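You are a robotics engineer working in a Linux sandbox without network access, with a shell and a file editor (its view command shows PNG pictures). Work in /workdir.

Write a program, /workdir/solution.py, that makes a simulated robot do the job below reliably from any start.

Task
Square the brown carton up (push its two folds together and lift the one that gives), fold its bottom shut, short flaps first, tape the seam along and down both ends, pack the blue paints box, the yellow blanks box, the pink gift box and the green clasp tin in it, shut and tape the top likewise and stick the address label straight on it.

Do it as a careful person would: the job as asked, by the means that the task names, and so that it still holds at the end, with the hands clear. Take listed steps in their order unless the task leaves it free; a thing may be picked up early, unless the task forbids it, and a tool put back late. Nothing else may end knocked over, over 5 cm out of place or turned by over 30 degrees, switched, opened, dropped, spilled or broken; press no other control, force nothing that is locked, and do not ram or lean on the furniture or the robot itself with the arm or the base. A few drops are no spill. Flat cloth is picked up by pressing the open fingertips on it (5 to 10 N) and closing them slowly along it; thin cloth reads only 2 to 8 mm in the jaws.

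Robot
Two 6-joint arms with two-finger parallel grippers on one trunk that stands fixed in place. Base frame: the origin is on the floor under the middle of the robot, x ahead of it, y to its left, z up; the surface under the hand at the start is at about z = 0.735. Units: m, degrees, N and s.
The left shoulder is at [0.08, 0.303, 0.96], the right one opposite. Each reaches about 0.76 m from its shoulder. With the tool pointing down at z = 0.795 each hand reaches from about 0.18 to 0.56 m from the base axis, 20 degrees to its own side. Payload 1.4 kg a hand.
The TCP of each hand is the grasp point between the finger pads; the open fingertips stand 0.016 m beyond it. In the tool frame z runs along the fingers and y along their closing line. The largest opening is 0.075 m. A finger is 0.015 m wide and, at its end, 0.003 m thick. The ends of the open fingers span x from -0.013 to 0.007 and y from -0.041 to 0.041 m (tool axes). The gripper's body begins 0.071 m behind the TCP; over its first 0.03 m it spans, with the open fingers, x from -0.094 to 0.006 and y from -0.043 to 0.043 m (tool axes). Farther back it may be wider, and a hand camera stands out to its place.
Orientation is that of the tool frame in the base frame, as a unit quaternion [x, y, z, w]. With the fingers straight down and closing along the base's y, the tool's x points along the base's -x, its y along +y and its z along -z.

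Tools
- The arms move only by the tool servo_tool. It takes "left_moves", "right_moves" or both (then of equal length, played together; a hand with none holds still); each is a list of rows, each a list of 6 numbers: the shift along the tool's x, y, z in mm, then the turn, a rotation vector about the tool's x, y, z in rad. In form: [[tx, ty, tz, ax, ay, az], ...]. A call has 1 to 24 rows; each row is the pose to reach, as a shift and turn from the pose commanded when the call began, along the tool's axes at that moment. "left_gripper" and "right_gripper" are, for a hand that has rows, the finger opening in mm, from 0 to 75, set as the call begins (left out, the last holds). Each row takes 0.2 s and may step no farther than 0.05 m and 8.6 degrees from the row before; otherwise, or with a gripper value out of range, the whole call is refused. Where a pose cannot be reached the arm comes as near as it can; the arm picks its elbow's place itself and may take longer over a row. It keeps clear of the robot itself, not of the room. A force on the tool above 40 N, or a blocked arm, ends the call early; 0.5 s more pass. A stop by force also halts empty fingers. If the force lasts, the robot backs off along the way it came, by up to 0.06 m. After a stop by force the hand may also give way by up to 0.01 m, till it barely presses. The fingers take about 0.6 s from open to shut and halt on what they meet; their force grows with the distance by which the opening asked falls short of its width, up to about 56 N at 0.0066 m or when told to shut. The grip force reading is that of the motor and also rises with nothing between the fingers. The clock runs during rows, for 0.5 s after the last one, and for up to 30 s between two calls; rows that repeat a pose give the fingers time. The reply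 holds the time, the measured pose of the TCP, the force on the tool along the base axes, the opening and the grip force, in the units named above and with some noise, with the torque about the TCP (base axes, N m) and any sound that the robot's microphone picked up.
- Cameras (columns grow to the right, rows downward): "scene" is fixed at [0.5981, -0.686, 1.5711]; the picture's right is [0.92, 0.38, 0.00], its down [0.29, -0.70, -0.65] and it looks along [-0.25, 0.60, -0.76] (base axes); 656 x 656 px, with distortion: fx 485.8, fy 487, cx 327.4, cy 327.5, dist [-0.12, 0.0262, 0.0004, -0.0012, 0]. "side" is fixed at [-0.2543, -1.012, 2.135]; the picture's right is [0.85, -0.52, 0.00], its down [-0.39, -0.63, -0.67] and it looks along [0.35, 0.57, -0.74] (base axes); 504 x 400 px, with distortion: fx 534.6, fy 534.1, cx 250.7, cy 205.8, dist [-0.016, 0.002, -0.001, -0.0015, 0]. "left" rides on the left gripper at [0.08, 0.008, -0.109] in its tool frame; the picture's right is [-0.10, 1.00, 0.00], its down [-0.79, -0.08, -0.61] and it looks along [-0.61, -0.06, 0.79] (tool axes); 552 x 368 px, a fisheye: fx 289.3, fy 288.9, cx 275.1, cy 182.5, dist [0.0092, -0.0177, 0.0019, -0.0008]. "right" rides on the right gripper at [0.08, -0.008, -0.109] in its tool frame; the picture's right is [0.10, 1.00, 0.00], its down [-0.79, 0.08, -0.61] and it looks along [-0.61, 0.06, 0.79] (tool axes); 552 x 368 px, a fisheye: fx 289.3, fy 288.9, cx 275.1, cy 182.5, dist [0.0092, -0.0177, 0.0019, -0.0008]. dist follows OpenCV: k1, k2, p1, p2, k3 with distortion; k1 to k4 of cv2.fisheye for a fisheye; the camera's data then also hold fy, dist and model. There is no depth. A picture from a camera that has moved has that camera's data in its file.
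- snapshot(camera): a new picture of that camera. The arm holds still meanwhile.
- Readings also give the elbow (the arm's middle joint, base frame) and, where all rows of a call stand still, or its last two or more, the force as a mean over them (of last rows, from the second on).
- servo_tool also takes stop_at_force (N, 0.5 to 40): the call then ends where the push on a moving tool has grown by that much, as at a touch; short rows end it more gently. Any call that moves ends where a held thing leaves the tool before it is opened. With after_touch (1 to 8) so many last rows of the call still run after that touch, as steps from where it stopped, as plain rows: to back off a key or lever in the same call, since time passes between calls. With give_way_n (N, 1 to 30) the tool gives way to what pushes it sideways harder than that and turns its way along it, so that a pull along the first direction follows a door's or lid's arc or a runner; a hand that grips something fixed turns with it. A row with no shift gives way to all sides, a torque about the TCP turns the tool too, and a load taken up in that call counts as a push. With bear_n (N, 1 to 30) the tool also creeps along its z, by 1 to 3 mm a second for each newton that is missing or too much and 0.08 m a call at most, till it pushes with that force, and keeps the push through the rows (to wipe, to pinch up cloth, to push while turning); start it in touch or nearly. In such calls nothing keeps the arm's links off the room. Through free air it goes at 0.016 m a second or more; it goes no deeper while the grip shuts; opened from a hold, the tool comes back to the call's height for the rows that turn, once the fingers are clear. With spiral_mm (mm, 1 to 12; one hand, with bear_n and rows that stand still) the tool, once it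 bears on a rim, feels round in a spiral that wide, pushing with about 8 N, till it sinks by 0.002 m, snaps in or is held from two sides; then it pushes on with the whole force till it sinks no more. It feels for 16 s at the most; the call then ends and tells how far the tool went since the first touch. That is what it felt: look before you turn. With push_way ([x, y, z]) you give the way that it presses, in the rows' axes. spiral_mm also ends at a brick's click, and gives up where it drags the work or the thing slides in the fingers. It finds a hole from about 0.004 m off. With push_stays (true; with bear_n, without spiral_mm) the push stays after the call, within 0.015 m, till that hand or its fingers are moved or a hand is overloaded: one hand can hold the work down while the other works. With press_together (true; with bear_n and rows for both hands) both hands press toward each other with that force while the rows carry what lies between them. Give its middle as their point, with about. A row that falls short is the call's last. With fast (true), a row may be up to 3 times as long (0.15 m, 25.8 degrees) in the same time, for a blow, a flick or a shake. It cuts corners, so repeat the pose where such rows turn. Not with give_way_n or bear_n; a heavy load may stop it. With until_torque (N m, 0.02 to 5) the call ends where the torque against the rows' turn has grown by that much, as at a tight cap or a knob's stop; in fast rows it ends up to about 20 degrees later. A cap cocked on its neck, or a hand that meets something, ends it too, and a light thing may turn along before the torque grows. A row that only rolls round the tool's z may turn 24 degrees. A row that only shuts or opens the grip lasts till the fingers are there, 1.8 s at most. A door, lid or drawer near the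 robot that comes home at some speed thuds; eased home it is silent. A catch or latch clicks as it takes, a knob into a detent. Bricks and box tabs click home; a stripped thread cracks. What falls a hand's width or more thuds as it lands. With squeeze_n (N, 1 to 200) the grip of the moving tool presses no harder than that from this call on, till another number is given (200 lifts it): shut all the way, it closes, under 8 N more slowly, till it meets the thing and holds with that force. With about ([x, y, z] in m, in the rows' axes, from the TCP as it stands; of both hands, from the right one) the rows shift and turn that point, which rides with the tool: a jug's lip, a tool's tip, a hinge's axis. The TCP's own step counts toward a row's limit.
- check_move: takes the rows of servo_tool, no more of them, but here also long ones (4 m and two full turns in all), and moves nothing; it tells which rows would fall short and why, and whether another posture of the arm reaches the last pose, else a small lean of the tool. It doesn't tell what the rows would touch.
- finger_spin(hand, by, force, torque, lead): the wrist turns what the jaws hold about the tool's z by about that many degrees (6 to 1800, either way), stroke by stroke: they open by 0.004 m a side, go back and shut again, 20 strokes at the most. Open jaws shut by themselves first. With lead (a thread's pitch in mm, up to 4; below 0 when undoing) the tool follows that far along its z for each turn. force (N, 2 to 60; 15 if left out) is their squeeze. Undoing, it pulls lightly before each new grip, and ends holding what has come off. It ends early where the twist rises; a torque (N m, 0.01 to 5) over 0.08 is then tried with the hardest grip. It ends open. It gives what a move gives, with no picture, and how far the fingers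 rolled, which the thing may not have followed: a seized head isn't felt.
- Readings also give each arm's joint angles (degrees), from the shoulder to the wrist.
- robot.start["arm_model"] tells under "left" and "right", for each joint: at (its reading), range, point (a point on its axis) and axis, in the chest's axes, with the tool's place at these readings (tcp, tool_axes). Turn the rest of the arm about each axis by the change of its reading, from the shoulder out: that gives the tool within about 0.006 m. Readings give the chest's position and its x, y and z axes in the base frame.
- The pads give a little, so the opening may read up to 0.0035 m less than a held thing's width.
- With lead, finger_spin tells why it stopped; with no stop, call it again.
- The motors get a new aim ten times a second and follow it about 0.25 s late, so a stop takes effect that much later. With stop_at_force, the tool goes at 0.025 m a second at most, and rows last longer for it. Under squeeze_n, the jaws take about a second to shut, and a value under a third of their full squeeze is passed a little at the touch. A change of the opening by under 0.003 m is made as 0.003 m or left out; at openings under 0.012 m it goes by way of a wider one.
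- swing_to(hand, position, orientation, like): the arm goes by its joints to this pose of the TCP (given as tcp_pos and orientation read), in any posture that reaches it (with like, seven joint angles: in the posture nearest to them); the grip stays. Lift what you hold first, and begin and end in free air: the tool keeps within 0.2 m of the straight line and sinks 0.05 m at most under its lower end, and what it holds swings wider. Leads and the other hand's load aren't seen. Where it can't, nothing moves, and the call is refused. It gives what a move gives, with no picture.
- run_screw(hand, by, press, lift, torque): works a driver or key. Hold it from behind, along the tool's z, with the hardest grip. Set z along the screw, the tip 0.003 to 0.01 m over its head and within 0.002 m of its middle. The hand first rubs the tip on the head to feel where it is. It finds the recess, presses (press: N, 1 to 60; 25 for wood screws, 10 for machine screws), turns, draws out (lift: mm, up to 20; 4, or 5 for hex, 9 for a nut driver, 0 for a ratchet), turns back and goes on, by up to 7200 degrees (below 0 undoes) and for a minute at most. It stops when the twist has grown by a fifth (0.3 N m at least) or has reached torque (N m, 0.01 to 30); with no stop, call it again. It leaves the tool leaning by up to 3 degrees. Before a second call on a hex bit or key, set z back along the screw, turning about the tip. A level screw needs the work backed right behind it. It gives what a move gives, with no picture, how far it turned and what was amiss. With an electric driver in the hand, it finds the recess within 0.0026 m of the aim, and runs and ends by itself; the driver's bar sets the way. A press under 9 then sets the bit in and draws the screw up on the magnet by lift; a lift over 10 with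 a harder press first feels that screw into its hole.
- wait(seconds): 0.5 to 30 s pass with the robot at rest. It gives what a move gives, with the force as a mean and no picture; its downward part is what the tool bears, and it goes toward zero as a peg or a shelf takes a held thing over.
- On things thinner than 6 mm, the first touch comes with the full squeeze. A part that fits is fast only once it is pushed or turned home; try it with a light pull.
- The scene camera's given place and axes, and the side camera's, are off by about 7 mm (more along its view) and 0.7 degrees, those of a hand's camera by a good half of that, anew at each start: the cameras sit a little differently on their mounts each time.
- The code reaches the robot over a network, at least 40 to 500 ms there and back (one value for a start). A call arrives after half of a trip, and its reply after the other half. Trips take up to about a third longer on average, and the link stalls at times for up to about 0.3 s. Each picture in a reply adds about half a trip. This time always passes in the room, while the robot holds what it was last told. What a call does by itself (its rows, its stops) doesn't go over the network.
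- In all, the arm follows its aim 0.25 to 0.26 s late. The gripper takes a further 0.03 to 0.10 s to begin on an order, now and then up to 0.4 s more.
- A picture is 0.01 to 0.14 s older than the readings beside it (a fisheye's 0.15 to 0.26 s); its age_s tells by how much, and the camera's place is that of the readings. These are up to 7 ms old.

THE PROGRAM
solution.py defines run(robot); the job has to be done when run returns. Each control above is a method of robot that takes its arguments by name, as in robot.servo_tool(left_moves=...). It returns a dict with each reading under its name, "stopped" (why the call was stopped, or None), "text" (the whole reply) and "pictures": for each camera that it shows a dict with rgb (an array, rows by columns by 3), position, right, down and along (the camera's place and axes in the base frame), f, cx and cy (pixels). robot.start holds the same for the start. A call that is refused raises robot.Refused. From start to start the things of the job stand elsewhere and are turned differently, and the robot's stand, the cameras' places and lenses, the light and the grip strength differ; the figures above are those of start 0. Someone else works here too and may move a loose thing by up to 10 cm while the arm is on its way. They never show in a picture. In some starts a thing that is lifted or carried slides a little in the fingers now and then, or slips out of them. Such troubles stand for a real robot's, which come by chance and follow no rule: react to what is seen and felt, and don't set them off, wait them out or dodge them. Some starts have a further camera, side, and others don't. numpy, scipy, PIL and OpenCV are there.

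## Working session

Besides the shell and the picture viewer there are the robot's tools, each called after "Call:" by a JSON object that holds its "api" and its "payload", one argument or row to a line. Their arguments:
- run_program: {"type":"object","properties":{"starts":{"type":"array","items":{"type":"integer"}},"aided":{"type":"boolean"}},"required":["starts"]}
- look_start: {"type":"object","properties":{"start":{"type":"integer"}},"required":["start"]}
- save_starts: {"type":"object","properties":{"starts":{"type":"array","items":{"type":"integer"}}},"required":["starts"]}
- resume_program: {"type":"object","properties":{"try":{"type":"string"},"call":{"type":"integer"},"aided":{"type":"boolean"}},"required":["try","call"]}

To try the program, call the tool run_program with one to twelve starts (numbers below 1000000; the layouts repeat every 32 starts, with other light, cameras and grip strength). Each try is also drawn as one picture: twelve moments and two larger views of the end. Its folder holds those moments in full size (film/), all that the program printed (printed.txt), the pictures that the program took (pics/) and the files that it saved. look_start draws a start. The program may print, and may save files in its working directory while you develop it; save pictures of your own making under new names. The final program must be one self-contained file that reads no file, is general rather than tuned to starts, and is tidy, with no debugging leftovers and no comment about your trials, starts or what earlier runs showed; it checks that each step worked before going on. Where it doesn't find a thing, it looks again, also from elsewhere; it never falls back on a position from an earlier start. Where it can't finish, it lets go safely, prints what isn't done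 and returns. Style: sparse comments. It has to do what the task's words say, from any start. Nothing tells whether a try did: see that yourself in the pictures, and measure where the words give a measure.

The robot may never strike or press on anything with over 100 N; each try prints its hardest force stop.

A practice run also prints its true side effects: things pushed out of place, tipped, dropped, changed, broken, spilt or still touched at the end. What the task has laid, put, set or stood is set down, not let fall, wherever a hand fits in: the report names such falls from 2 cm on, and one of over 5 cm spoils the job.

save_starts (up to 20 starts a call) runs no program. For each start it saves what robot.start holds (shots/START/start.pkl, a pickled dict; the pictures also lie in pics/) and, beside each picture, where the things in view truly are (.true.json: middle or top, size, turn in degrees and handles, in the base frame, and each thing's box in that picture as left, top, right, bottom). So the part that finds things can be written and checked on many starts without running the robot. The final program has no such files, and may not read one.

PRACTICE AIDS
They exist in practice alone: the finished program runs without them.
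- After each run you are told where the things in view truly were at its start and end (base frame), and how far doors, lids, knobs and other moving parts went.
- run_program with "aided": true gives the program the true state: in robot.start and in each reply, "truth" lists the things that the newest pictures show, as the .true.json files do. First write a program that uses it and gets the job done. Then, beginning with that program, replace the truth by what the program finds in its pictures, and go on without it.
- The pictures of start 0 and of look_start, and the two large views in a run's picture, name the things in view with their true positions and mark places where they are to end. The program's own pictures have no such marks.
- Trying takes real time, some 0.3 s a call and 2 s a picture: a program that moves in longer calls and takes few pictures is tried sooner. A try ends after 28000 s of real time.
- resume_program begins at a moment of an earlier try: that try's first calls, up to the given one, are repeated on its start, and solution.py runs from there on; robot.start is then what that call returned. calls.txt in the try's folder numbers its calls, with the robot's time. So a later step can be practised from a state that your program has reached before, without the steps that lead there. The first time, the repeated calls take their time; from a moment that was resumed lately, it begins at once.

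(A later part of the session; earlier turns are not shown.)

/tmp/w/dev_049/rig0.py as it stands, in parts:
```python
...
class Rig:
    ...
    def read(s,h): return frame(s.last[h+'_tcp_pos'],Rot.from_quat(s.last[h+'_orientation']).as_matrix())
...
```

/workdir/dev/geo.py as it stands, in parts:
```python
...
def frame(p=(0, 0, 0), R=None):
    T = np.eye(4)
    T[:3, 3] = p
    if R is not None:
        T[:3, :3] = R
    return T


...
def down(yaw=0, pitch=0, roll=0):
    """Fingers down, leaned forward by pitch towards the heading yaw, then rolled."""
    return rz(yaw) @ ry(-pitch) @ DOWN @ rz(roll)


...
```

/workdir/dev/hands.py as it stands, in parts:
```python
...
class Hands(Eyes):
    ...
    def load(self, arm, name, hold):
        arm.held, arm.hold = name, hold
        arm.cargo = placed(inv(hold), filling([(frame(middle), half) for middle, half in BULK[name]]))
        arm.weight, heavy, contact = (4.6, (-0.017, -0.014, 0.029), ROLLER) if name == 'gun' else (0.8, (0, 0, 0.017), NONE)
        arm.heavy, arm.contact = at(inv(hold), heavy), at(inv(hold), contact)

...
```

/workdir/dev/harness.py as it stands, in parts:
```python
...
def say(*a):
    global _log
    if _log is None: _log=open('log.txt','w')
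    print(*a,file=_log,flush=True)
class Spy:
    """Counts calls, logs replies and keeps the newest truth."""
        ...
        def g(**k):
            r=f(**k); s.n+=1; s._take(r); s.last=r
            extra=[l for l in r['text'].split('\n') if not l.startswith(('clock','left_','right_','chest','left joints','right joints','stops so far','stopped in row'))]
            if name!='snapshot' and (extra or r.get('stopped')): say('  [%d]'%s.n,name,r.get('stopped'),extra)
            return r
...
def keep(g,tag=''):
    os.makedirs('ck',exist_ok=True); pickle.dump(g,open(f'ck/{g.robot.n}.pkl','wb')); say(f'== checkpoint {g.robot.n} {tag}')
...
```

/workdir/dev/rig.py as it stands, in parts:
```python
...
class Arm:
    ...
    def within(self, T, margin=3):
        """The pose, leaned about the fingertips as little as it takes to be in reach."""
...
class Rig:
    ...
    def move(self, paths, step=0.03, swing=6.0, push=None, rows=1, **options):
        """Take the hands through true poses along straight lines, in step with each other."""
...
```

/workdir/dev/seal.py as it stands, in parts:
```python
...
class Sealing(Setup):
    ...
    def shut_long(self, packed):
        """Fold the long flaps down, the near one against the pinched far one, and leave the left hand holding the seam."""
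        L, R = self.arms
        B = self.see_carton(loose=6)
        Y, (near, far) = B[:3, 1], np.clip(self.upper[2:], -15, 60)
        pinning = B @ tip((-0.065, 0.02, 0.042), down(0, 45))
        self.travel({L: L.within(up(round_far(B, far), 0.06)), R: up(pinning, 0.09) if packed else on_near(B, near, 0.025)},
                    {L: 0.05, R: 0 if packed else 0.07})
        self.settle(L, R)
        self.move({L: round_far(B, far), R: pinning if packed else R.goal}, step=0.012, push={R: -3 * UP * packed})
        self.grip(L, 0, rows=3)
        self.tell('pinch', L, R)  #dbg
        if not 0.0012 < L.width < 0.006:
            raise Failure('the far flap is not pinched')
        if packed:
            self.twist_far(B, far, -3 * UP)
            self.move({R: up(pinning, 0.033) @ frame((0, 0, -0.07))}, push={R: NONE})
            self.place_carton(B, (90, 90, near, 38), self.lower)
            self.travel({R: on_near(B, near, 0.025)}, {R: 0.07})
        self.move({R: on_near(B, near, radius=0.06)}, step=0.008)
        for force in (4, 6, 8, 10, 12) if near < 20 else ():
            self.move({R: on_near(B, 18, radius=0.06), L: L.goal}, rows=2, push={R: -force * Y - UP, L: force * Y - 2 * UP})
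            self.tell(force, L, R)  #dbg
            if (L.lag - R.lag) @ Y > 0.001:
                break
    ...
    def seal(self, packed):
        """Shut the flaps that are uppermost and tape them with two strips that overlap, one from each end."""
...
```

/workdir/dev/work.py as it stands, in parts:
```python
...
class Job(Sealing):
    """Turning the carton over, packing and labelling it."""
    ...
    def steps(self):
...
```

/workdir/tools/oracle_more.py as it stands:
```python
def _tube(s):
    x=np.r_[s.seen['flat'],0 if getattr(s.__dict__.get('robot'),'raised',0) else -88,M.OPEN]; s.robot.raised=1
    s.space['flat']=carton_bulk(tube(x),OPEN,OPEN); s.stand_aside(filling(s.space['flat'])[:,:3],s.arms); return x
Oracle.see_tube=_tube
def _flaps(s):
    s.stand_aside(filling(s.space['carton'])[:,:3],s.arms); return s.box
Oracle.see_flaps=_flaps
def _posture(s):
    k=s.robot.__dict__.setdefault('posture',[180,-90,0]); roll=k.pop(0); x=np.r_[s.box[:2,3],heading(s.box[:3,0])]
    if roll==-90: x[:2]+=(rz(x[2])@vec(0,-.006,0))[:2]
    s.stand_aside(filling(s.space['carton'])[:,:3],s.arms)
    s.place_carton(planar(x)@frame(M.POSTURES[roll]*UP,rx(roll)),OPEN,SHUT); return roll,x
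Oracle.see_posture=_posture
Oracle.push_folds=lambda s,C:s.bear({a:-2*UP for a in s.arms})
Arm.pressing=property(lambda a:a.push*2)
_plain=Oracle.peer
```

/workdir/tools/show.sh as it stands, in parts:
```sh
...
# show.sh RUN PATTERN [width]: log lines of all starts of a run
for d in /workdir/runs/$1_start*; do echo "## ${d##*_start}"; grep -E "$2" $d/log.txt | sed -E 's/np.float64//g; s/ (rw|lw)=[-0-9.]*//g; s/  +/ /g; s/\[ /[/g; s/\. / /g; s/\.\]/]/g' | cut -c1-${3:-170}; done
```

```bash
cd /workdir; cat >> tools/oracle_more.py <<'EOF'
Arm.touch=property(lambda a:at(a.pose,a.contact)+(a.push*(1,1,0)*.004 if a.held=='gun' and np.linalg.norm(a.push)>3 else 0))
EOF
cat > /tmp/all.txt <<'EOF'
g.space.pop("unknown",0)
for w,f in g.steps()[1:]: f()
EOF
(python3 tools/dry.py work Job "$(cat /tmp/all.txt)" $(seq 0 15) > /tmp/a.txt 2>&1 &) ; time python3 tools/dry.py work Job "$(cat /tmp/all.txt)" $(seq 16 31) > /tmp/b.txt 2>&1; sleep 15; cat /tmp/a.txt /tmp/b.txt | grep -E "^[0-9]+ " | sed -E 's/ling of the above.*//' | cut -c1-250
```

```text
0 786s/9s peel_label:l:fixed=-2 
1 851s/8s peel_label:l:fixed=-2 
2 745s/9s peel_label:l:fixed=-2 
3 844s/11s raise_fold:r:room=-1 peel_label:l:fixed=-3 
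4 500s/9s FAIL a place is out of reach@tape_end/shut_long=1  of reach
5 834s/10s stand_up:r:trunk=-20 peel_label:l:fixed=-2 
6 789s/9s put:r:fixed=-9 peel_label:l:fixed=-2 
7 780s/8s peel_label:l:fixed=-2 
8 898s/11s peel_label:l:fixed=-2 
9 752s/8s peel_label:l:fixed=-2 
10 743s/9s peel_label:l:fixed=-2 
11 869s/12s peel_label:l:fixed=-3 
12 776s/9s peel_label:l:fixed=-2 
13 765s/9s peel_label:l:fixed=-2 
14 793s/9s peel_label:l:fixed=-2 
15 781s/9s peel_label:l:fixed=-2 
16 816s/9s peel_label:l:fixed=-2 
17 809s/7s peel_label:l:fixed=-2 
18 813s/9s peel_label:l:fixed=-2 
19 789s/10s put:r:fixed=-14 peel_label:l:fixed=-2 
20 832s/10s peel_label:l:fixed=-2 
21 786s/10s peel_label:l:fixed=-2 
22 804s/10s peel_label:l:fixed=-2 
23 817s/9s peel_label:l:fixed=-2 
24 831s/11s peel_label:l:fixed=-2 
25 816s/10s peel_label:l:fixed=-2 
26 802s/10s take:l:fixed=1 peel_label:l:fixed=-2 
27 771s/9s peel_label:l:fixed=-2 
28 755s/9s peel_label:l:fixed=-2 
29 784s/9s peel_label:l:fixed=-2 
30 751s/8s peel_label:l:fixed=-2 
31 779s/10s peel_label:l:fixed=-2 
real	2m38.359s
user	2m36.269s
sys	0m0.254s
```

```bash
cd /workdir; python3 tools/dry.py work Job 'g.space.pop("unknown",0)
try:
    for w,f in g.steps()[1:]: f()
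except Failure: pass
B=g.box; print(B[:3,3],g.near)
for dx in (0,-.01,-.02,-.03):
  B=shifted(g.box,(dx,0,0)); L,R=g.arms
  print(dx,[round(a.room(T)) for a,T in ((L,up(round_far(B,0),.06)),(L,round_far(B,0)),(L,round_far(B,55,3)),(R,up(B@tip((-.065,.02,.042),down(0,45)),.09)),(R,on_near(B,0,.025)),(R,on_near(B,90)))],R.angles(on_near(B,0,.025)).round())' 4 10 5; python3 - <<'EOF'
import pickle
L=pickle.load(open('/workdir/dev/layouts.pkl','rb')); print([round(float(L[n][2]),2) for n in range(32)])
EOF
cat dev/kin.py | head -22
```

```text
[0.48  0.    0.788] 0.39000000000000024
0 [42, 42, 22, -9, 21, 60] [ 46.   6. 151. -45. -22.   9.]
-0.01 [42, 42, 21, -4, 19, 58] [ 48.   4. 152. -45. -24.   9.]
-0.02 [42, 42, 19, 0, 18, 55] [ 49.   3. 154. -44. -25.  10.]
-0.03 [43, 43, 18, 3, 16, 53] [ 51.   1. 155. -44. -27.  11.]
4 500s/8s FAIL a place is out of reach@tape_end/shut_long=1 
[0.43  0.    0.788] 0.24000000000000013
0 [43, 43, 16, 8, 14, 50] [ 55.  -1. 157. -43. -31.  12.]
-0.01 [43, 43, 15, 10, 13, 48] [ 57.  -3. 159. -42. -32.  13.]
-0.02 [44, 44, 14, 12, 12, 46] [ 59.  -4. 160. -41. -34.  14.]
-0.03 [44, 44, 12, 13, 11, 44] [ 61.  -6. 160. -40. -36.  16.]
10 743s/8s peel_label:l:fixed=-2 
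[0.43  0.    0.788] 0.19000000000000009
0 [43, 43, 16, 8, 14, 50] [ 55.  -1. 157. -43. -31.  12.]
-0.01 [43, 43, 15, 10, 13, 48] [ 57.  -3. 159. -42. -32.  13.]
-0.02 [44, 44, 14, 12, 12, 46] [ 59.  -4. 160. -41. -34.  14.]
-0.03 [44, 44, 12, 13, 11, 44] [ 61.  -6. 160. -40. -36.  16.]
5 834s/10s stand_up:r:trunk=-20 peel_label:l:fixed=-2 
[0.24, 0.34, 0.24, 0.24, 0.39, 0.19, 0.34, 0.24, 0.29, 0.24, 0.24, 0.19, 0.19, 0.24, 0.24, 0.34, 0.24, 0.34, 0.34, 0.24, 0.24, 0.29, 0.29, 0.24, 0.19, 0.19, 0.24, 0.24, 0.19, 0.24, 0.34, 0.29]
from geo import *

UPPER, FORE, CRANK, NECK = 0.264, 0.2522, 13.76, 0.074
WRIST = vec(-0.044, 0, -0.1664)
LOW, HIGH = vec(-140, -86, 4, -86, -86, -116), vec(140, 116, 173, 86, 86, 116)


def forward(side, q):
    """Tool pose and the six joint axes (point, direction) for the angles heading, shoulder, elbow, pitch, yaw, roll."""
    base = vec(0.06, 0.3 * side, 0.96)
    H = rz(q[0])
    n = H[:, 1]
    shoulder = base + 0.02 * H[:, 0]
    elbow = shoulder + UPPER * (H @ ry(q[1]))[:, 2]
    knuckle = elbow + FORE * (H @ ry(q[1] + q[2] - CRANK))[:, 2]
    N = H @ ry(q[1] + q[2] + q[3])
    wrist = knuckle + NECK * N[:, 2]
    R = N @ rx(-q[4]) @ rz(q[5])
    points = np.array([base, shoulder, elbow, knuckle, wrist, wrist])
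    axes = np.array([(0, 0, 1), n, n, n, -N[:, 0], R[:, 2]])
    return frame(wrist - R @ WRIST, R), points, axes
```

```bash
cd /workdir; python3 - <<'EOF'
def sub(f,a,b,n=1):
    s=open(f).read(); assert s.count(a)>=1,(f,a); open(f,'w').write(s.replace(a,b) if n==0 else s.replace(a,b,n))
sub('dev/seal.py',"pinning = B @ tip((-0.065, 0.02, 0.042), down(0, 45))","pinning = R.within(B @ tip((-0.065, 0.02, 0.042), down(0, 45)))")
sub('dev/seal.py',"R: up(pinning, 0.09) if packed","R: R.within(up(pinning, 0.075)) if packed")
sub('dev/seal.py',"self.move({R: up(pinning, 0.033) @ frame((0, 0, -0.07))}","self.move({R: R.within(up(pinning, 0.033) @ frame((0, 0, -0.07)))}")
EOF
python3 tools/dry.py work Job "$(cat /tmp/all.txt)" 4 | cut -c1-200
cat > solution.py <<'EOF'
import sys; sys.path.insert(0,'/workdir/dev')
from work import *; from harness import *
@guarded
def run(robot):
    g=Job(Spy(robot))
    for k,(w,f) in enumerate(g.steps()):
        say('#####',w); g.robot.peeking=k>2; f(); keep(g,w)
EOF
```

```text
4 747s/11s peel_label:l:fixed=-2 FAIL a place is out of reach@stick_label/travel=1 ^^^^^^^^
  File "/workdir/dev/rig.py", line 339, in travel
    raise Failure('a place is out of reach')
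rig.Failure: a place is out of reach

During handling of the above exception, another exception occurred:

Traceback (most recent call last):
  File "/workdir/tools/dry.py", line 50, in <module>
    try: exec(sys.argv[3])
         ~~~~^^^^^^^^^^^^^
  File "<string>", line 2, in <module>
  File "/workdir/dev/work.py", line 186, in <lambda>
    ('labelling', lambda: self.attempt(self.stick_label, tries=1)))
                          ~~~~~~~~~~~~^^^^^^^^^^^^^^^^^^^^^^^^^^^
  File "/workdir/dev/hands.py", line 27, in attempt
    raise Failure(str(trouble))
rig.Failure: a place is out of reach
```

Call:
{"api": "run_program", "payload": {
  "starts": [37,58,61,42],
  "aided": true
}}

```text
start 37: the program ran to its end; ended at 377 s after 186 calls; force stops 0; side effects: none; picture: runs/061_start37/film.png
truly, at the start (base frame, m): brown carton middle [0.39, -0.026, 0.737], turned -63.0 degrees; blue paints box middle [0.416, 0.391, 0.754], turned -98.0 degrees; brown carton inside top [0.35, -0.046, 0.813], turned -63.0 degrees; yellow blanks box middle [0.274, 0.345, 0.752], turned -63.0 degrees; pink gift box middle [0.387, 0.171, 0.749], turned 169.0 degrees; green clasp tin middle [0.338, -0.509, 0.752], turned 127.0 degrees; address label middle [0.533, 0.211, 0.81], turned -83.0 degrees; brown carton front bottom flap middle [0.311, -0.066, 0.737], turned to 0.0 degrees (shut 90.0, open 0.0); brown carton back bottom flap middle [0.38, -0.2, 0.746], turned to 0.0 degrees (shut 90.0, open 0.0); brown carton left bottom flap middle [0.298, -0.033, 0.743], turned to 0.0 degrees (shut 90.0, open 0.0); brown carton right bottom flap middle [0.399, -0.229, 0.739], turned to -0.0 degrees (shut 90.0, open 0.0); brown carton left wall middle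 [0.374, 0.005, 0.743], turned to 2.0 degrees (shut 90.0, open 0.0); brown carton back wall middle [0.459, -0.159, 0.746], turned to 178.0 degrees (shut 90.0, open 0.0); brown carton left top flap middle [0.449, 0.044, 0.743], turned to 0.0 degrees (shut 90.0, open 0.0); label feeder middle [0.559, 0.214, 0.772], turned -83.0 degrees; brown carton front top flap middle [0.469, 0.015, 0.737], turned to 0.0 degrees (shut 90.0, open 0.0)
truly, at the end (base frame, m): brown carton middle [0.524, -0.186, 0.861], turned 114.0 degrees; blue paints box middle [0.416, 0.391, 0.754], turned -98.0 degrees; brown carton inside top [0.455, -0.218, 0.906], turned 114.0 degrees; yellow blanks box middle [0.274, 0.345, 0.752], turned -63.0 degrees; pink gift box middle [0.535, 0.369, 0.749], turned -171.0 degrees; green clasp tin middle [0.338, -0.509, 0.752], turned 127.0 degrees; address label middle [0.533, 0.211, 0.81], turned -83.0 degrees; label feeder middle [0.559, 0.214, 0.772], turned -83.0 degrees; red tape gun middle [0.273, -0.311, 0.764], turned -80.0 degrees; brown carton right bottom flap middle [0.405, -0.106, 0.946], turned to -0.3 degrees (shut 90.0, open 0.0)
truly, parts that move: brown carton front bottom flap turns from 90 (shut) to 0 (open) degrees: 0 at the start, 0 to 5.7 on the way, 1.2 at the end; brown carton back bottom flap turns from 90 (shut) to 0 (open) degrees: 0 at the start, -15.3 to 9.5 on the way, -4.8 at the end; brown carton left bottom flap turns from 90 (shut) to 0 (open) degrees: 0 at the start, -2.2 to 0.6 on the way, -1.5 at the end; brown carton right bottom flap turns from 90 (shut) to 0 (open) degrees: -0 at the start, -0.3 to -0 on the way, -0.3 at the end; brown carton left wall turns from 90 (shut) to 0 (open) degrees: 2 at the start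, 2 to 135 on the way, 82.1 at the end; brown carton back wall turns from 90 (shut) to 0 (open) degrees: 178 at the start, 45 to 178 on the way, 97.9 at the end; brown carton left top flap turns from 90 (shut) to 0 (open) degrees: 0 at the start, 0 to 1.4 on the way, 1.3 at the end; brown carton front top flap turns from 90 (shut) to 0 (open) degrees: 0 at the start, 0 to 0 on the way, 0 at the end
EXC in attempt
    raise Failure(str(trouble))
rig.Failure: the carton is not as it should be

start 58: the program ran to its end; ended at 405 s after 298 calls; force stops 0; side effects: none; picture: runs/061_start58/film.png
truly, at the start (base frame, m): blue paints box middle [0.368, 0.474, 0.754], turned -3.0 degrees; brown carton inside top [0.384, 0.145, 0.813], turned -100.0 degrees; yellow blanks box middle [0.394, 0.348, 0.752], turned 116.0 degrees; pink gift box middle [0.612, 0.247, 0.749], turned -141.0 degrees; green clasp tin middle [0.389, -0.404, 0.752], turned 13.0 degrees; address label middle [0.556, 0.392, 0.81], turned -94.0 degrees; brown carton back bottom flap middle [0.314, 0.005, 0.746], turned to 0.0 degrees (shut 90.0, open 0.0); brown carton left bottom flap middle [0.351, 0.187, 0.743], turned to 0.0 degrees (shut 90.0, open 0.0); brown carton front bottom flap middle [0.341, 0.153, 0.737], turned to 0.0 degrees (shut 90.0, open 0.0); brown carton back wall middle [0.402, -0.01, 0.746], turned to 178.0 degrees (shut 90.0, open 0.0); brown carton right wall middle [0.396, -0.045, 0.739], turned to 2.0 degrees (shut 90.0, open 0.0); brown carton left wall middle [0.434, 0.172, 0.743], turned to 2.0 degrees (shut 90.0, open 0.0); brown carton back top flap middle [0.489, -0.026, 0.746], turned to 0.0 degrees (shut 90.0, open 0.0); brown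 carton right top flap middle [0.479, -0.059, 0.739], turned to -0.0 degrees (shut 90.0, open 0.0); brown carton left top flap middle [0.518, 0.157, 0.743], turned to 0.0 degrees (shut 90.0, open 0.0); brown carton front top flap middle [0.516, 0.122, 0.737], turned to 0.0 degrees (shut 90.0, open 0.0)
truly, at the end (base frame, m): brown carton middle [0.454, 0.005, 0.861], turned 118.0 degrees; blue paints box middle [0.368, 0.474, 0.754], turned -3.0 degrees; brown carton inside top [0.386, -0.031, 0.906], turned 118.0 degrees; yellow blanks box middle [0.394, 0.348, 0.752], turned 116.0 degrees; pink gift box middle [0.494, 0.292, 0.749], turned -144.0 degrees; green clasp tin middle [0.439, -0.398, 0.752], turned 10.0 degrees; address label middle [0.556, 0.392, 0.81], turned -94.0 degrees; brown carton back bottom flap middle [0.344, -0.05, 0.935], turned to 53.3 degrees (shut 90.0, open 0.0); brown carton right bottom flap middle [0.35, 0.035, 0.907], turned to 92.5 degrees (shut 90.0, open 0.0); brown carton front bottom flap middle [0.428, -0.009, 0.936], turned to 50.9 degrees (shut 90.0, open 0.0); brown carton left bottom flap middle [0.421, -0.094, 0.907], turned to 92.5 degrees (shut 90.0, open 0.0); brown carton right wall middle [0.333, 0.069, 0.861], turned to 88.5 degrees (shut 90.0, open 0.0); brown carton back wall middle [0.317, -0.064, 0.861], turned to 91.5 degrees (shut 90.0, open 0.0); brown carton left wall middle [0.438, -0.128, 0.861], turned to 88.5 degrees (shut 90.0, open 0.0); brown carton right top flap middle [0.333, 0.069, 0.777], turned to 0.0 degrees (shut 90.0, open 0.0); brown carton back top flap middle [0.318, -0.064, 0.773], turned to 1.6 degrees (shut 90.0, open 0.0)
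truly, parts that move: brown carton back bottom flap turns from 90 (shut) to 0 (open) degrees: 0 at the start, -15 to 90.6 on the way, 53.3 at the end; brown carton left bottom flap turns from 90 (shut) to 0 (open) degrees: 0 at the start, 0 to 172 on the way, 92.5 at the end; brown carton front bottom flap turns from 90 (shut) to 0 (open) degrees: 0 at the start, -1.7 to 90.4 on the way, 50.9 at the end; brown carton back wall turns from 90 (shut) to 0 (open) degrees: 178 at the start, 45 to 178 on the way, 91.5 at the end; brown carton right wall turns from 90 (shut) to 0 (open) degrees: 2 at the start, 2 to 135 on the way, 88.5 at the end; brown carton left wall turns from 90 (shut) to 0 (open) degrees: 2 at the start, 2 to 135 on the way, 88.5 at the end; brown carton back top flap turns from 90 (shut) to 0 (open) degrees: 0 at the start, 0 to 13.4 on the way, 1.6 at the end; brown carton right top flap turns from 90 (shut) to 0 (open) degrees: -0 at the start, -0 to -0 on the way, 0 at the end
EXC  raise Failure(str(trouble))
rig.Failure: the arm was blocked (hand on something outside)

start 61: the program ran to its end; ended at 252 s after 165 calls; force stops 0; side effects: none; picture: runs/061_start61/film.png
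truly, at the start (base frame, m): brown carton middle [0.362, 0.148, 0.737], turned -81.0 degrees; blue paints box middle [0.48, 0.351, 0.754], turned -178.0 degrees; brown carton inside top [0.318, 0.141, 0.813], turned -81.0 degrees; yellow blanks box middle [0.367, 0.346, 0.752], turned 71.0 degrees; pink gift box middle [0.398, 0.466, 0.749], turned -83.0 degrees; green clasp tin middle [0.444, -0.286, 0.752], turned -101.0 degrees; address label middle [0.597, 0.421, 0.81], turned -86.0 degrees; brown carton back bottom flap middle [0.299, -0.014, 0.746], turned to 0.0 degrees (shut 90.0, open 0.0); brown carton right bottom flap middle [0.308, -0.048, 0.739], turned to -0.0 degrees (shut 90.0, open 0.0); brown carton back wall middle [0.387, 0.0, 0.746], turned to 178.0 degrees (shut 90.0, open 0.0); brown carton right wall middle [0.392, -0.035, 0.739], turned to 2.0 degrees (shut 90.0, open 0.0); brown carton front bottom flap middle [0.274, 0.134, 0.737], turned to 0.0 degrees (shut 90.0, open 0.0); brown carton left bottom flap middle [0.273, 0.169, 0.743], turned to 0.0 degrees (shut 90.0, open 0.0); brown carton back top flap middle [0.474, 0.015, 0.746], turned to 0.0 degrees (shut 90.0, open 0.0); brown carton left wall middle [0.356, 0.183, 0.743], turned to 2.0 degrees (shut 90.0, open 0.0); brown carton right top flap middle [0.476, -0.02, 0.739], turned to -0.0 degrees (shut 90.0, open 0.0)
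truly, at the end (base frame, m): brown carton middle [0.517, 0.008, 0.861], turned 111.0 degrees; blue paints box middle [0.48, 0.351, 0.754], turned -178.0 degrees; brown carton inside top [0.445, -0.02, 0.906], turned 111.0 degrees; yellow blanks box middle [0.367, 0.346, 0.752], turned 71.0 degrees; pink gift box middle [0.398, 0.466, 0.749], turned -83.0 degrees; green clasp tin middle [0.385, -0.277, 0.752], turned -100.0 degrees; address label middle [0.597, 0.421, 0.81], turned -86.0 degrees; brown carton right bottom flap middle [0.401, 0.097, 0.946], turned to -0.0 degrees (shut 90.0, open 0.0); brown carton left bottom flap middle [0.482, -0.112, 0.946], turned to -0.0 degrees (shut 90.0, open 0.0); red tape gun middle [0.306, -0.347, 0.764], turned -81.0 degrees; brown carton right wall middle [0.401, 0.097, 0.861], turned to 79.7 degrees (shut 90.0, open 0.0); brown carton back bottom flap middle [0.363, -0.024, 0.95], turned to -4.3 degrees (shut 90.0, open 0.0); brown carton left wall middle [0.482, -0.112, 0.861], turned to 79.7 degrees (shut 90.0, open 0.0); brown carton back wall middle [0.366, -0.022, 0.861], turned to 100.3 degrees (shut 90.0, open 0.0); brown carton right top flap middle [0.401, 0.097, 0.777], turned to -0.0 degrees (shut 90.0, open 0.0); brown carton left top flap middle [0.481, -0.111, 0.777], turned to 0.9 degrees (shut 90.0, open 0.0)
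truly, parts that move: brown carton back bottom flap turns from 90 (shut) to 0 (open) degrees: 0 at the start, -15.6 to 0 on the way, -4.3 at the end; brown carton right bottom flap turns from 90 (shut) to 0 (open) degrees: -0 at the start, -0 to -0 on the way, -0 at the end; brown carton back wall turns from 90 (shut) to 0 (open) degrees: 178 at the start, 45 to 178 on the way, 100.3 at the end; brown carton right wall turns from 90 (shut) to 0 (open) degrees: 2 at the start, 2 to 135 on the way, 79.7 at the end; brown carton front bottom flap turns from 90 (shut) to 0 (open) degrees: 0 at the start, 0 to 0.6 on the way, 0.6 at the end; brown carton left bottom flap turns from 90 (shut) to 0 (open) degrees: 0 at the start, 0 to 0 on the way, -0 at the end; brown carton back top flap turns from 90 (shut) to 0 (open) degrees: 0 at the start, 0 to 0 on the way, -0 at the end; brown carton left wall turns from 90 (shut) to 0 (open) degrees: 2 at the start, 2 to 135 on the way, 79.7 at the end
EXC in attempt
    raise Failure(str(trouble))
rig.Failure: the carton is not as it should be

start 42: the program ran to its end; ended at 222 s after 145 calls; force stops 0; side effects: none; picture: runs/061_start42/film.png
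truly, at the start (base frame, m): brown carton middle [0.423, 0.124, 0.737], turned -90.0 degrees; blue paints box middle [0.332, 0.482, 0.754], turned -51.0 degrees; brown carton inside top [0.378, 0.124, 0.813], turned -90.0 degrees; yellow blanks box middle [0.291, 0.311, 0.752], turned 64.0 degrees; pink gift box middle [0.424, 0.381, 0.749], turned 3.0 degrees; green clasp tin middle [0.391, -0.422, 0.752], turned -113.0 degrees; address label middle [0.558, 0.384, 0.81], turned -90.0 degrees; brown carton back bottom flap middle [0.334, -0.026, 0.746], turned to 0.0 degrees (shut 90.0, open 0.0); brown carton right bottom flap middle [0.338, -0.061, 0.739], turned to -0.0 degrees (shut 90.0, open 0.0); brown carton front bottom flap middle [0.334, 0.124, 0.737], turned to 0.0 degrees (shut 90.0, open 0.0); brown carton back wall middle [0.423, -0.026, 0.746], turned to 178.0 degrees (shut 90.0, open 0.0); brown carton left bottom flap middle [0.338, 0.159, 0.743], turned to 0.0 degrees (shut 90.0, open 0.0); brown carton right wall middle [0.423, -0.061, 0.739], turned to 2.0 degrees (shut 90.0, open 0.0); brown carton left wall middle [0.423, 0.159, 0.743], turned to 2.0 degrees (shut 90.0, open 0.0); brown carton back top flap middle [0.512, -0.026, 0.746], turned to 0.0 degrees (shut 90.0, open 0.0); brown carton right top flap middle [0.508, -0.061, 0.739], turned to -0.0 degrees (shut 90.0, open 0.0)
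truly, at the end (base frame, m): brown carton middle [0.517, 0.01, 0.861], turned 112.0 degrees; blue paints box middle [0.332, 0.482, 0.754], turned -51.0 degrees; brown carton inside top [0.446, -0.019, 0.906], turned 112.0 degrees; yellow blanks box middle [0.291, 0.311, 0.752], turned 64.0 degrees; pink gift box middle [0.424, 0.381, 0.749], turned 3.0 degrees; green clasp tin middle [0.391, -0.422, 0.752], turned -113.0 degrees; address label middle [0.558, 0.384, 0.81], turned -90.0 degrees; brown carton right bottom flap middle [0.399, 0.099, 0.946], turned to -0.0 degrees (shut 90.0, open 0.0); brown carton left bottom flap middle [0.483, -0.108, 0.946], turned to -0.0 degrees (shut 90.0, open 0.0); brown carton right wall middle [0.399, 0.099, 0.861], turned to 78.4 degrees (shut 90.0, open 0.0); brown carton back bottom flap middle [0.363, -0.02, 0.95], turned to -4.3 degrees (shut 90.0, open 0.0); brown carton left wall middle [0.483, -0.108, 0.861], turned to 78.4 degrees (shut 90.0, open 0.0); brown carton back wall middle [0.366, -0.019, 0.861], turned to 101.6 degrees (shut 90.0, open 0.0); brown carton right top flap middle [0.399, 0.099, 0.777], turned to -0.0 degrees (shut 90.0, open 0.0); brown carton left top flap middle [0.483, -0.108, 0.777], turned to 0.7 degrees (shut 90.0, open 0.0); brown carton front bottom flap middle [0.516, 0.01, 0.95], turned to 0.3 degrees (shut 90.0, open 0.0)
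truly, parts that move: brown carton back bottom flap turns from 90 (shut) to 0 (open) degrees: 0 at the start, -15.3 to 0 on the way, -4.3 at the end; brown carton right bottom flap turns from 90 (shut) to 0 (open) degrees: -0 at the start, -0 to -0 on the way, -0 at the end; brown carton front bottom flap turns from 90 (shut) to 0 (open) degrees: 0 at the start, 0 to 0.3 on the way, 0.3 at the end; brown carton back wall turns from 90 (shut) to 0 (open) degrees: 178 at the start, 45 to 178 on the way, 101.6 at the end; brown carton left bottom flap turns from 90 (shut) to 0 (open) degrees: 0 at the start, 0 to 0 on the way, -0 at the end; brown carton right wall turns from 90 (shut) to 0 (open) degrees: 2 at the start, 2 to 135 on the way, 78.4 at the end; brown carton left wall turns from 90 (shut) to 0 (open) degrees: 2 at the start, 2 to 135 on the way, 78.4 at the end; brown carton back top flap turns from 90 (shut) to 0 (open) degrees: 0 at the start, 0 to 0 on the way, 0 at the end
EXC in attempt
    raise Failure(str(trouble))
rig.Failure: the carton is not as it should be
```

```bash
cd /workdir; for s in 37 61 42; do echo "## $s"; sed -n '/##### squaring/,$p' runs/061_start$s/log.txt | grep -E "carton|!!|pinch|^[0-9]+ (140|1[0-9][0-9]|95) " | grep -v "File\|Failure" | cut -c1-170 | head -14; done; echo "## 58";  sed -n '/##### squaring/,$p' runs/061_start58/log.txt | grep -v "File\|Failure\|\^\|raise\|self\." | sed -E 's/ (rw|lw)=[-0-9.]*//g; s/  +/ /g; s/\[ /[/g; s/\. / /g; s/\.\]/]/g' | cut -c1-150 | tail -n +18 | head -90
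```

```text
## 37
##### squaring the carton
135 carton [ 0.422 -0.029] [ 20. -87.   0.   0.   0.   0.] 0.99/137 shown 0.74 | C[0.403, 0.043, 0.737] y-70 t0
148 100 l lag [ 8. -5. -0.] P [-0. -1.  2.] r lag [-11.  10.  -3.] P [-0.  2. -3.] 
149 110 l lag [ 8. -5. -1.] P [-1.  0.  2.] r lag [-12.  -1. -11.] P [-0.  2. -2.] 
150 112 l lag [ 2. -0.  0.] P [-1.  1.  1.] r lag [-13.   1. -14.] P [-0.  1. -2.] 
151 125 l lag [-2. -1.  0.] P [-0.  1.  1.] r lag [-14. -12.  -9.] P [ 0.  4. -4.] 
152 140 l lag [-1. -1.  1.] P [-0.  1.  0.] r lag [ 10. -19.  14.] P [  0.   9. -14.] 
153 120 l lag [-1. -1.  1.] P [-0.  1.  0.] r lag [ -6.  -3. -10.] P [-0.  0.  0.] 
154 95 l lag [-1. -0.  1.] P [ 0.  0. -0.] r lag [ 1. -3. -3.] P [-0.  0.  0.] 
158 carton [ 0.377 -0.06 ] [ 2. -1.  0.  0.  0.  0.] 0.96/127 shown 0.58 | C[0.377, 0.017, 0.737] y-88 t0 bwk=92.9 lw=87.1
162 pinch r lag [ 2. -5.  2.] P [-0.  1. -1.] 
!! square_up () the flap is not pinched
168 carton [ 0.399 -0.097] [ 4. -2.  0.  0.  0.  0.] 0.98/138 shown 0.62 | C[0.396, -0.021, 0.737] y-86 t0 bwk=92.9 lw=87.1 rw=87.1
172 pinch r lag [ 5. -4. 10.] P [-1.  1. -3.] 
## 61
##### squaring the carton
122 carton [ 0.442 -0.018] [  0. -87.   0.   0.   0.   0.] 1.00/159 shown 0.99 | bwk=178
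135 100 l lag [  0. -12.   1.] P [-1. -0.  1.] r lag [-10.   9.  -5.] P [ 1.  3. -2.] 
136 110 l lag [ -0. -12.   0.] P [-0.  0.  1.] r lag [-17.   1. -16.] P [ 1.  2. -1.] 
137 112 l lag [ 4.  2. -1.] P [-1. -1. -1.] r lag [-15.   3. -17.] P [ 0.  0. -2.] 
138 125 l lag [1. 2. 0.] P [ 0. -1. -1.] r lag [-13.   2. -14.] P [ 0.  0. -2.] 
139 140 l lag [1. 2. 0.] P [ 0. -1. -1.] r lag [-1.  6. 11.] P [ 1.  2. -8.] 
140 120 l lag [1. 2. 0.] P [ 0. -1. -1.] r lag [-1.  1. -6.] P [-0.  0. -1.] 
141 95 l lag [1. 2. 0.] P [ 0. -1. -1.] r lag [ 1. -0.  0.] P [ 0.  0. -0.] 
144 carton [ 0.427 -0.034] [-3. -3.  0.  0.  0.  0.] 0.98/186 shown 0.99 | C[0.44, 0.042, 0.737] y-93 t0 bwk=94.2 lw=85.8 rw=85.8
147 pinch r lag [ 5. -7. 10.] P [-1.  1. -3.] 
== checkpoint 152 squaring the carton
153 carton [0.428 0.001] [110.   0.   0.   0.   0.   0.] 0.51/140 shown 0.95 | C[0.517, 0.008, 0.861] y111 t90 bbfk=-4.3 bwk=100.3 lw=79.7 rw=79.7
155 carton [0.428 0.002] [111.   0.   0.   0.   0.   0.] 0.51/146 shown 1.00 | C[0.517, 0.008, 0.861] y111 t90 bbfk=-4.3 bwk=100.3 lw=79.7 rw=79.7
## 42
##### squaring the carton
102 carton [ 0.437 -0.008] [ -0. -87.   0.   0.   0.   0.] 1.00/146 shown 0.99 | bwk=178
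115 100 l lag [ -4. -14.  -0.] P [-0. -0.  1.] r lag [-9.  8. -6.] P [ 0.  2. -1.] 
116 110 l lag [ -4. -13.  -1.] P [-0.  1.  1.] r lag [-16.   0. -18.] P [ 1.  1. -1.] 
117 112 l lag [ 2.  1. -1.] P [-0. -0. -0.] r lag [-16.   2. -17.] P [ 1.  0. -2.] 
118 125 l lag [-0.  1.  1.] P [ 0. -1. -1.] r lag [-12.   2. -14.] P [ 0.  0. -2.] 
119 140 l lag [-0.  1.  1.] P [ 0. -1. -1.] r lag [-0.  5. 10.] P [ 1.  2. -8.] 
120 120 l lag [-0.  1.  1.] P [ 0. -1. -1.] r lag [-1.  1. -7.] P [ 0.  1. -1.] 
121 95 l lag [-0.  1.  1.] P [ 0. -1. -1.] r lag [-0. -1. -0.] P [-0. -0.  0.] 
124 carton [ 0.425 -0.021] [-4. -4.  0.  0.  0.  0.] 0.97/157 shown 0.99 | C[0.436, 0.056, 0.737] y-94 t0 bwk=94.5 lw=85.5 rw=85.5
127 pinch r lag [ 6. -5.  9.] P [-0.  1. -3.] 
== checkpoint 132 squaring the carton
133 carton [ 0.439 -0.012] [113.   0.   0.   0.   0.   0.] 0.53/125 shown 0.93 | C[0.517, 0.01, 0.861] y112 t90 bbfk=-4.3 bwk=101.6 lw=78.4 rw=78.4
135 carton [ 0.439 -0.011] [113.   0.   0.   0.   0.   0.] 0.49/126 shown 1.00 | C[0.517, 0.01, 0.861] y112 t90 bbfk=-4.3 bwk=101.6 lw=78.4 rw=78.4
## 58
155 140 l lag [-1 -0 2] P [0 0 0] r lag [0 6 12] P [1 3 -9] 
156 120 l lag [-0 -0 2] P [-0 0 0] r lag [-2 2 -2] P [1 1 -3] 
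157 95 l lag [-0 -0 2] P [-0 0 0] r lag [-0 0 2] P [0 1 -1] 
160 carton [0.418 -0.012] [-3 -3 0 0 0 0] 0.98/178 shown 0.99 | C[0.422, 0.062, 0.737] y-93 t0 bwk=93.9
163 pinch r lag [6 -6 11] P [-1 1 -3] 
== checkpoint 168 squaring the carton
##### shutting and taping the bottom
169 carton [0.432 -0.009] [112 0 0 0 0 0] 0.60/131 shown 0.87 | C[0.506, 0.009, 0.861] y113 t90 bbfk=-4.5 bwk=98.3
171 carton [0.432 -0.007] [111 0 0 0 0 0] 0.66/166 shown 1.00 | C[0.506, 0.009, 0.861] y113 t90 bbfk=-4.5 bwk=98.3
172 carton [0.434 -0.011] [112 8 1 1 -3 1] 0.89/230 shown 1.00 | C[0.506, 0.009, 0.861] y113 t90 bbfk=-4.5 bwk=98.3
177 45 l lag [-5 9 -1] P [1 -4 -3] r lag [10 -11 1] P [-2 4 -5] C[0.509, 0.008, 0.861] y114 t90 bbfk=-4.5 bwk=97 lbf=33.6 rbf=36.1
179 90 l lag [-0 4 4] P [0 -2 -5] r lag [4 -3 10] P [-0 1 -5] C[0.505, 0.017, 0.861] y114 t90 bbfk=-5.7 bwk=92.9 lbf=77.6 rbf=83.2
181 135 l lag [1 3 -1] P [-1 1 -2] r lag [2 -1 1] P [1 -1 -3] C[0.505, 0.017, 0.861] y114 t90 bbfk=-5.6 bwk=92.5 lbf=133.5 rbf=134.6
183 150 l lag [-3 9 -6] P [-2 3 1] r lag [2 -5 -0] P [1 -2 -3] C[0.505, 0.018, 0.861] y114 t90 bbfk=-5.6 bwk=92.2 lbf=153.8 rbf=157
185 172 l lag [-2 4 -0] P [-2 3 0] r lag [-1 -4 5] P [2 -3 -2] C[0.503, 0.019, 0.862] y114 t90 bbfk=-5.2 bwk=91.8 lbf=172 rbf=172
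189 carton [0.435 -0.01 ] [115 2 94 93 -5 3] 0.74/91 shown 0.55 | C[0.504, 0.021, 0.861] y115 t90 bbfk=-5.1 bwk=91.9 lbf=92.7 rbf=92.7
191 carton [0.436 -0.009] [114 2 91 93 -5 4] 0.73/140 shown 0.99 | C[0.504, 0.021, 0.861] y115 t90 bbfk=-5.1 bwk=91.9 lbf=92.7 rbf=92.7
== checkpoint 191 short
193 carton [0.436 -0.009] [114 2 91 94 -5 0] 0.83/141 shown 0.99 | C[0.504, 0.021, 0.861] y115 t90 bbfk=-5.1 bwk=91.9 lbf=92.7 rbf=92.7
194 carton [0.436 -0.009] [114 2 91 94 -5 0] 0.84/142 shown 0.99 | C[0.504, 0.021, 0.861] y115 t90 bbfk=-5.1 bwk=91.9 lbf=92.7 rbf=92.7
198 pinch l lag [-0 -0 -3] P [-0 1 1] r lag [0 -2 1] P [1 1 -1] C[0.502, 0.02, 0.861] y114 t90 bbfk=-5.1 bwk=92.3 lbf=92.6 rbf=92.7
201 4 l lag [3 1 -4] P [-5 -1 -0] r lag [2 2 6] P [4 2 -1] C[0.508, 0.021, 0.861] y115 t88 bbfk=14.8 bwk=92.6 fbf=3.7 lbf=92.6 rbf=92.7
203 6 l lag [2 0 -4] P [-7 -1 0] r lag [1 1 3] P [5 2 -1] C[0.508, 0.021, 0.861] y115 t88 bbfk=14.7 bwk=92.6 fbf=3.7 lbf=92.6 rbf=92.7
205 8 l lag [2 1 -4] P [-9 -2 -0] r lag [5 3 10] P [6 3 -0] C[0.508, 0.021, 0.861] y115 t88 bbfk=16.2 bwk=92.6 fbf=3.7 lbf=92.6 rbf=92.7
207 40 l lag [3 1 -4] P [-4 0 1] r lag [5 6 16] P [3 1 -4] C[0.509, 0.022, 0.861] y115 t90 bbfk=33.8 bwk=92.6 lbf=92.6 rbf=92.7
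209 65 l lag [4 1 -3] P [-3 1 1] r lag [7 7 17] P [2 1 -5] C[0.509, 0.022, 0.861] y115 t90 bbfk=56.4 bwk=92.6 lbf=92.6 rbf=92.7
211 90 l lag [4 1 -4] P [-2 1 1] r lag [11 9 13] P [-2 -1 -3] C[0.509, 0.022, 0.861] y115 t90 bbfk=83.1 bwk=92.3 ftf=4.3 lbf=92.6 rbf=92.7
214 twist l lag [0 0 -2] P [-2 1 0] C[0.501, 0.021, 0.861] y115 t90 bbfk=90.5 btfk=3.8 bwk=90.8 fbf=37.3 lbf=92.9 rbf=94.4
217 carton [0.432 -0.011] [114 0 90 90 90 26] 0.96/90 shown 0.69 | C[0.499, 0.02, 0.861] y115 t90 bbfk=90.5 btfk=5.4 bwk=90.8 fbf=24.2 lbf=92.9 rbf=94
218 55 l lag [7 6 2] P [-2 -3 -5] r lag [3 0 1] P [-2 -1 -12] C[0.488, 0.015, 0.861] y115 t91 bbfk=90.6 btfk=13.3 bwk=90.9 fbf=38.1 ftf=-2.6 lbf=92.9 
220 72 l lag [8 6 8] P [-1 -4 -9] r lag [3 0 1] P [-2 -1 -12] C[0.488, 0.015, 0.861] y115 t91 bbfk=90.6 btfk=13.4 bwk=90.9 fbf=53 ftf=-2.6 lbf=92.9 rb
222 90 l lag [14 5 13] P [-0 -3 -12] r lag [3 0 1] P [-2 -1 -12] C[0.488, 0.015, 0.861] y115 t91 bbfk=90.6 btfk=13.4 bwk=90.9 fbf=70.6 lbf=92.9 rbf=94
 [225] servo_tool stopped in row 3 (left hand): the arm was blocked (hand on something outside); the commanded pose is now the measured one []
!! tape_end (0.055,) the arm was blocked (hand on something outside)
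le "/workdir/dev/rig.py", line 284, in move
 n=g.robot.n; aims={a:a.aim.copy() for a in orders}; plain(g,orders,jaws,**k); ok=1

232 carton [0.426 -0.011] [116 2 91 90 52 39] 0.92/152 shown 0.99 | C[0.493, 0.021, 0.861] y116 t90 bbfk=53.3 bwk=91.8 fbf=40.5 lbf=92.6 rbf=92.6
233 carton [0.426 -0.011] [116 2 91 93 52 40] 0.94/154 shown 0.99 | C[0.493, 0.021, 0.861] y116 t90 bbfk=53.3 bwk=91.8 fbf=40.5 lbf=92.6 rbf=92.6
239 pinch l lag [-4 0 -6] P [1 -0 0] r lag [0 -1 -4] P [-1 -1 1] C[0.483, 0.015, 0.863] y116 t90 bbfk=53.2 bwk=92.6 fbf=39.4 lbf=92.6 rbf=92.6
242 52.129095437599744 l lag [-4 -0 -6] P [-1 -1 -1] r lag [2 2 -1] P [-0 -0 -0] C[0.483, 0.015, 0.863] y116 t90 bbfk=65.1 bwk=92.6 fbf=39.6 lbf=92.6 
244 65 l lag [-4 -0 -7] P [-1 -0 -1] r lag [-0 2 -2] P [0 -0 -1] C[0.483, 0.015, 0.863] y116 t90 bbfk=76.8 bwk=92.6 fbf=39.7 lbf=92.6 rbf=92.6
246 90 l lag [-4 0 -7] P [1 0 -1] r lag [4 3 6] P [-1 -0 -3] C[0.483, 0.015, 0.862] y116 t90 bbfk=90.4 bwk=92.6 fbf=39.7 lbf=92.6 rbf=92.6
249 twist l lag [-5 2 -7] P [2 -1 -1] C[0.482, 0.017, 0.862] y117 t90 bbfk=90.4 bwk=92.6 fbf=36.2 lbf=92.6 rbf=92.6
252 carton [0.414 -0.015] [116 2 90 90 90 35] 0.94/109 shown 0.74 | C[0.481, 0.017, 0.861] y117 t90 bbfk=90.4 bwk=92.6 fbf=37.5 lbf=92.6 rbf=92.6
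253 55 l lag [-7 7 -10] P [-0 -4 -4] r lag [-2 -4 -5] P [0 1 -11] C[0.461, 0.01, 0.861] y119 t90 bbfk=90.4 btfk=5.9 bwk=92.6 fbf=53.7 ftf=-3 lbf=92.6 
255 72 l lag [3 10 3] P [1 -6 -11] r lag [-2 -5 -6] P [-0 0 -11] C[0.461, 0.01, 0.861] y119 t90 bbfk=90.4 btfk=6 bwk=92.6 fbf=54 ftf=-3.1 lbf=92.6 rbf
257 90 l lag [15 12 13] P [2 -6 -14] r lag [-2 -5 -6] P [-0 0 -11] C[0.46, 0.01, 0.861] y119 t90 bbfk=90.4 btfk=6.1 bwk=92.6 fbf=54.1 ftf=-3.1 lbf=92.
 [259] servo_tool stopped in row 3 (left hand): the arm was blocked (hand on something outside); the commanded pose is now the measured one []
!! tape_end (0.055,) the arm was blocked (hand on something outside)
le "/workdir/dev/rig.py", line 284, in move
 n=g.robot.n; aims={a:a.aim.copy() for a in orders}; plain(g,orders,jaws,**k); ok=1

266 carton [0.391 -0.026] [117 2 91 90 53 38] 0.86/124 shown 0.99 | C[0.459, 0.007, 0.861] y118 t90 bbfk=52.7 bwk=92.3 fbf=40.5 lbf=92.5 rbf=92.6
267 carton [0.391 -0.026] [117 2 91 90 52 39] 0.89/126 shown 0.99 | C[0.459, 0.007, 0.861] y118 t90 bbfk=52.7 bwk=92.3 fbf=40.5 lbf=92.5 rbf=92.6
273 pinch l lag [0 -0 -1] P [-0 0 1] r lag [0 -1 0] P [-0 0 -0] C[0.457, 0.002, 0.862] y117 t90 bbfk=53.2 bwk=92.6 fbf=39.3 lbf=92.5 rbf=92.6
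276 52.3586849684252 l lag [-1 -0 -2] P [-2 -1 -0] r lag [-3 -0 -6] P [1 0 -0] C[0.458, 0.004, 0.862] y118 t90 bbfk=62.7 bwk=92.6 fbf=39.4 lbf=92.5 rb
278 65 l lag [0 0 -1] P [-2 -0 -0] r lag [-5 -2 -5] P [2 1 -3] C[0.457, 0.004, 0.862] y118 t90 bbfk=75.2 bwk=92.6 fbf=39.5 lbf=92.5 rbf=92.6
280 90 l lag [0 1 -2] P [-1 0 -0] r lag [2 1 5] P [0 1 -4] C[0.457, 0.004, 0.862] y118 t90 bbfk=90.4 bwk=92.6 fbf=39.5 lbf=92.5 rbf=92.6
283 twist l lag [1 2 -2] P [-1 0 -0] C[0.457, 0.005, 0.861] y118 t90 bbfk=90.4 bwk=92.4 fbf=37.5 lbf=92.5 rbf=92.6
286 carton [0.389 -0.029] [117 2 90 90 90 37] 0.88/98 shown 0.74 | C[0.456, 0.004, 0.861] y118 t90 bbfk=90.4 bwk=92.4 fbf=40 lbf=92.5 rbf=92.6
287 55 l lag [-6 4 -9] P [-1 -2 -3] r lag [-1 -2 1] P [1 1 -14] C[0.449, 0.001, 0.861] y118 t90 bbfk=90.4 btfk=6.9 bwk=92.4 fbf=65 lbf=92.5 rbf=92.6
289 72 l lag [-13 5 -14] P [-0 -2 -6] r lag [-1 -2 1] P [1 1 -14] C[0.449, 0.001, 0.861] y118 t90 bbfk=90.4 btfk=6.9 bwk=92.4 fbf=90.4 lbf=92.5 rbf=92
291 90 l lag [-1 -1 3] P [1 -2 -11] r lag [-1 -2 1] P [1 1 -14] C[0.449, 0.001, 0.861] y118 t90 bbfk=90.4 btfk=6.9 bwk=92.4 fbf=90.4 lbf=92.5 rbf=92.6
 [294] servo_tool stopped in row 3 (left hand): the arm was blocked (hand on something outside); the commanded pose is now the measured one []
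!! tape_end (0.055,) the arm was blocked (hand on something outside)
le "/workdir/dev/rig.py", line 284, in move
 n=g.robot.n; aims={a:a.aim.copy() for a in orders}; plain(g,orders,jaws,**k); ok=1

Traceback (most recent call last):

During handling of the above exception, another exception occurred:

Traceback (most recent call last):

real time 633
```

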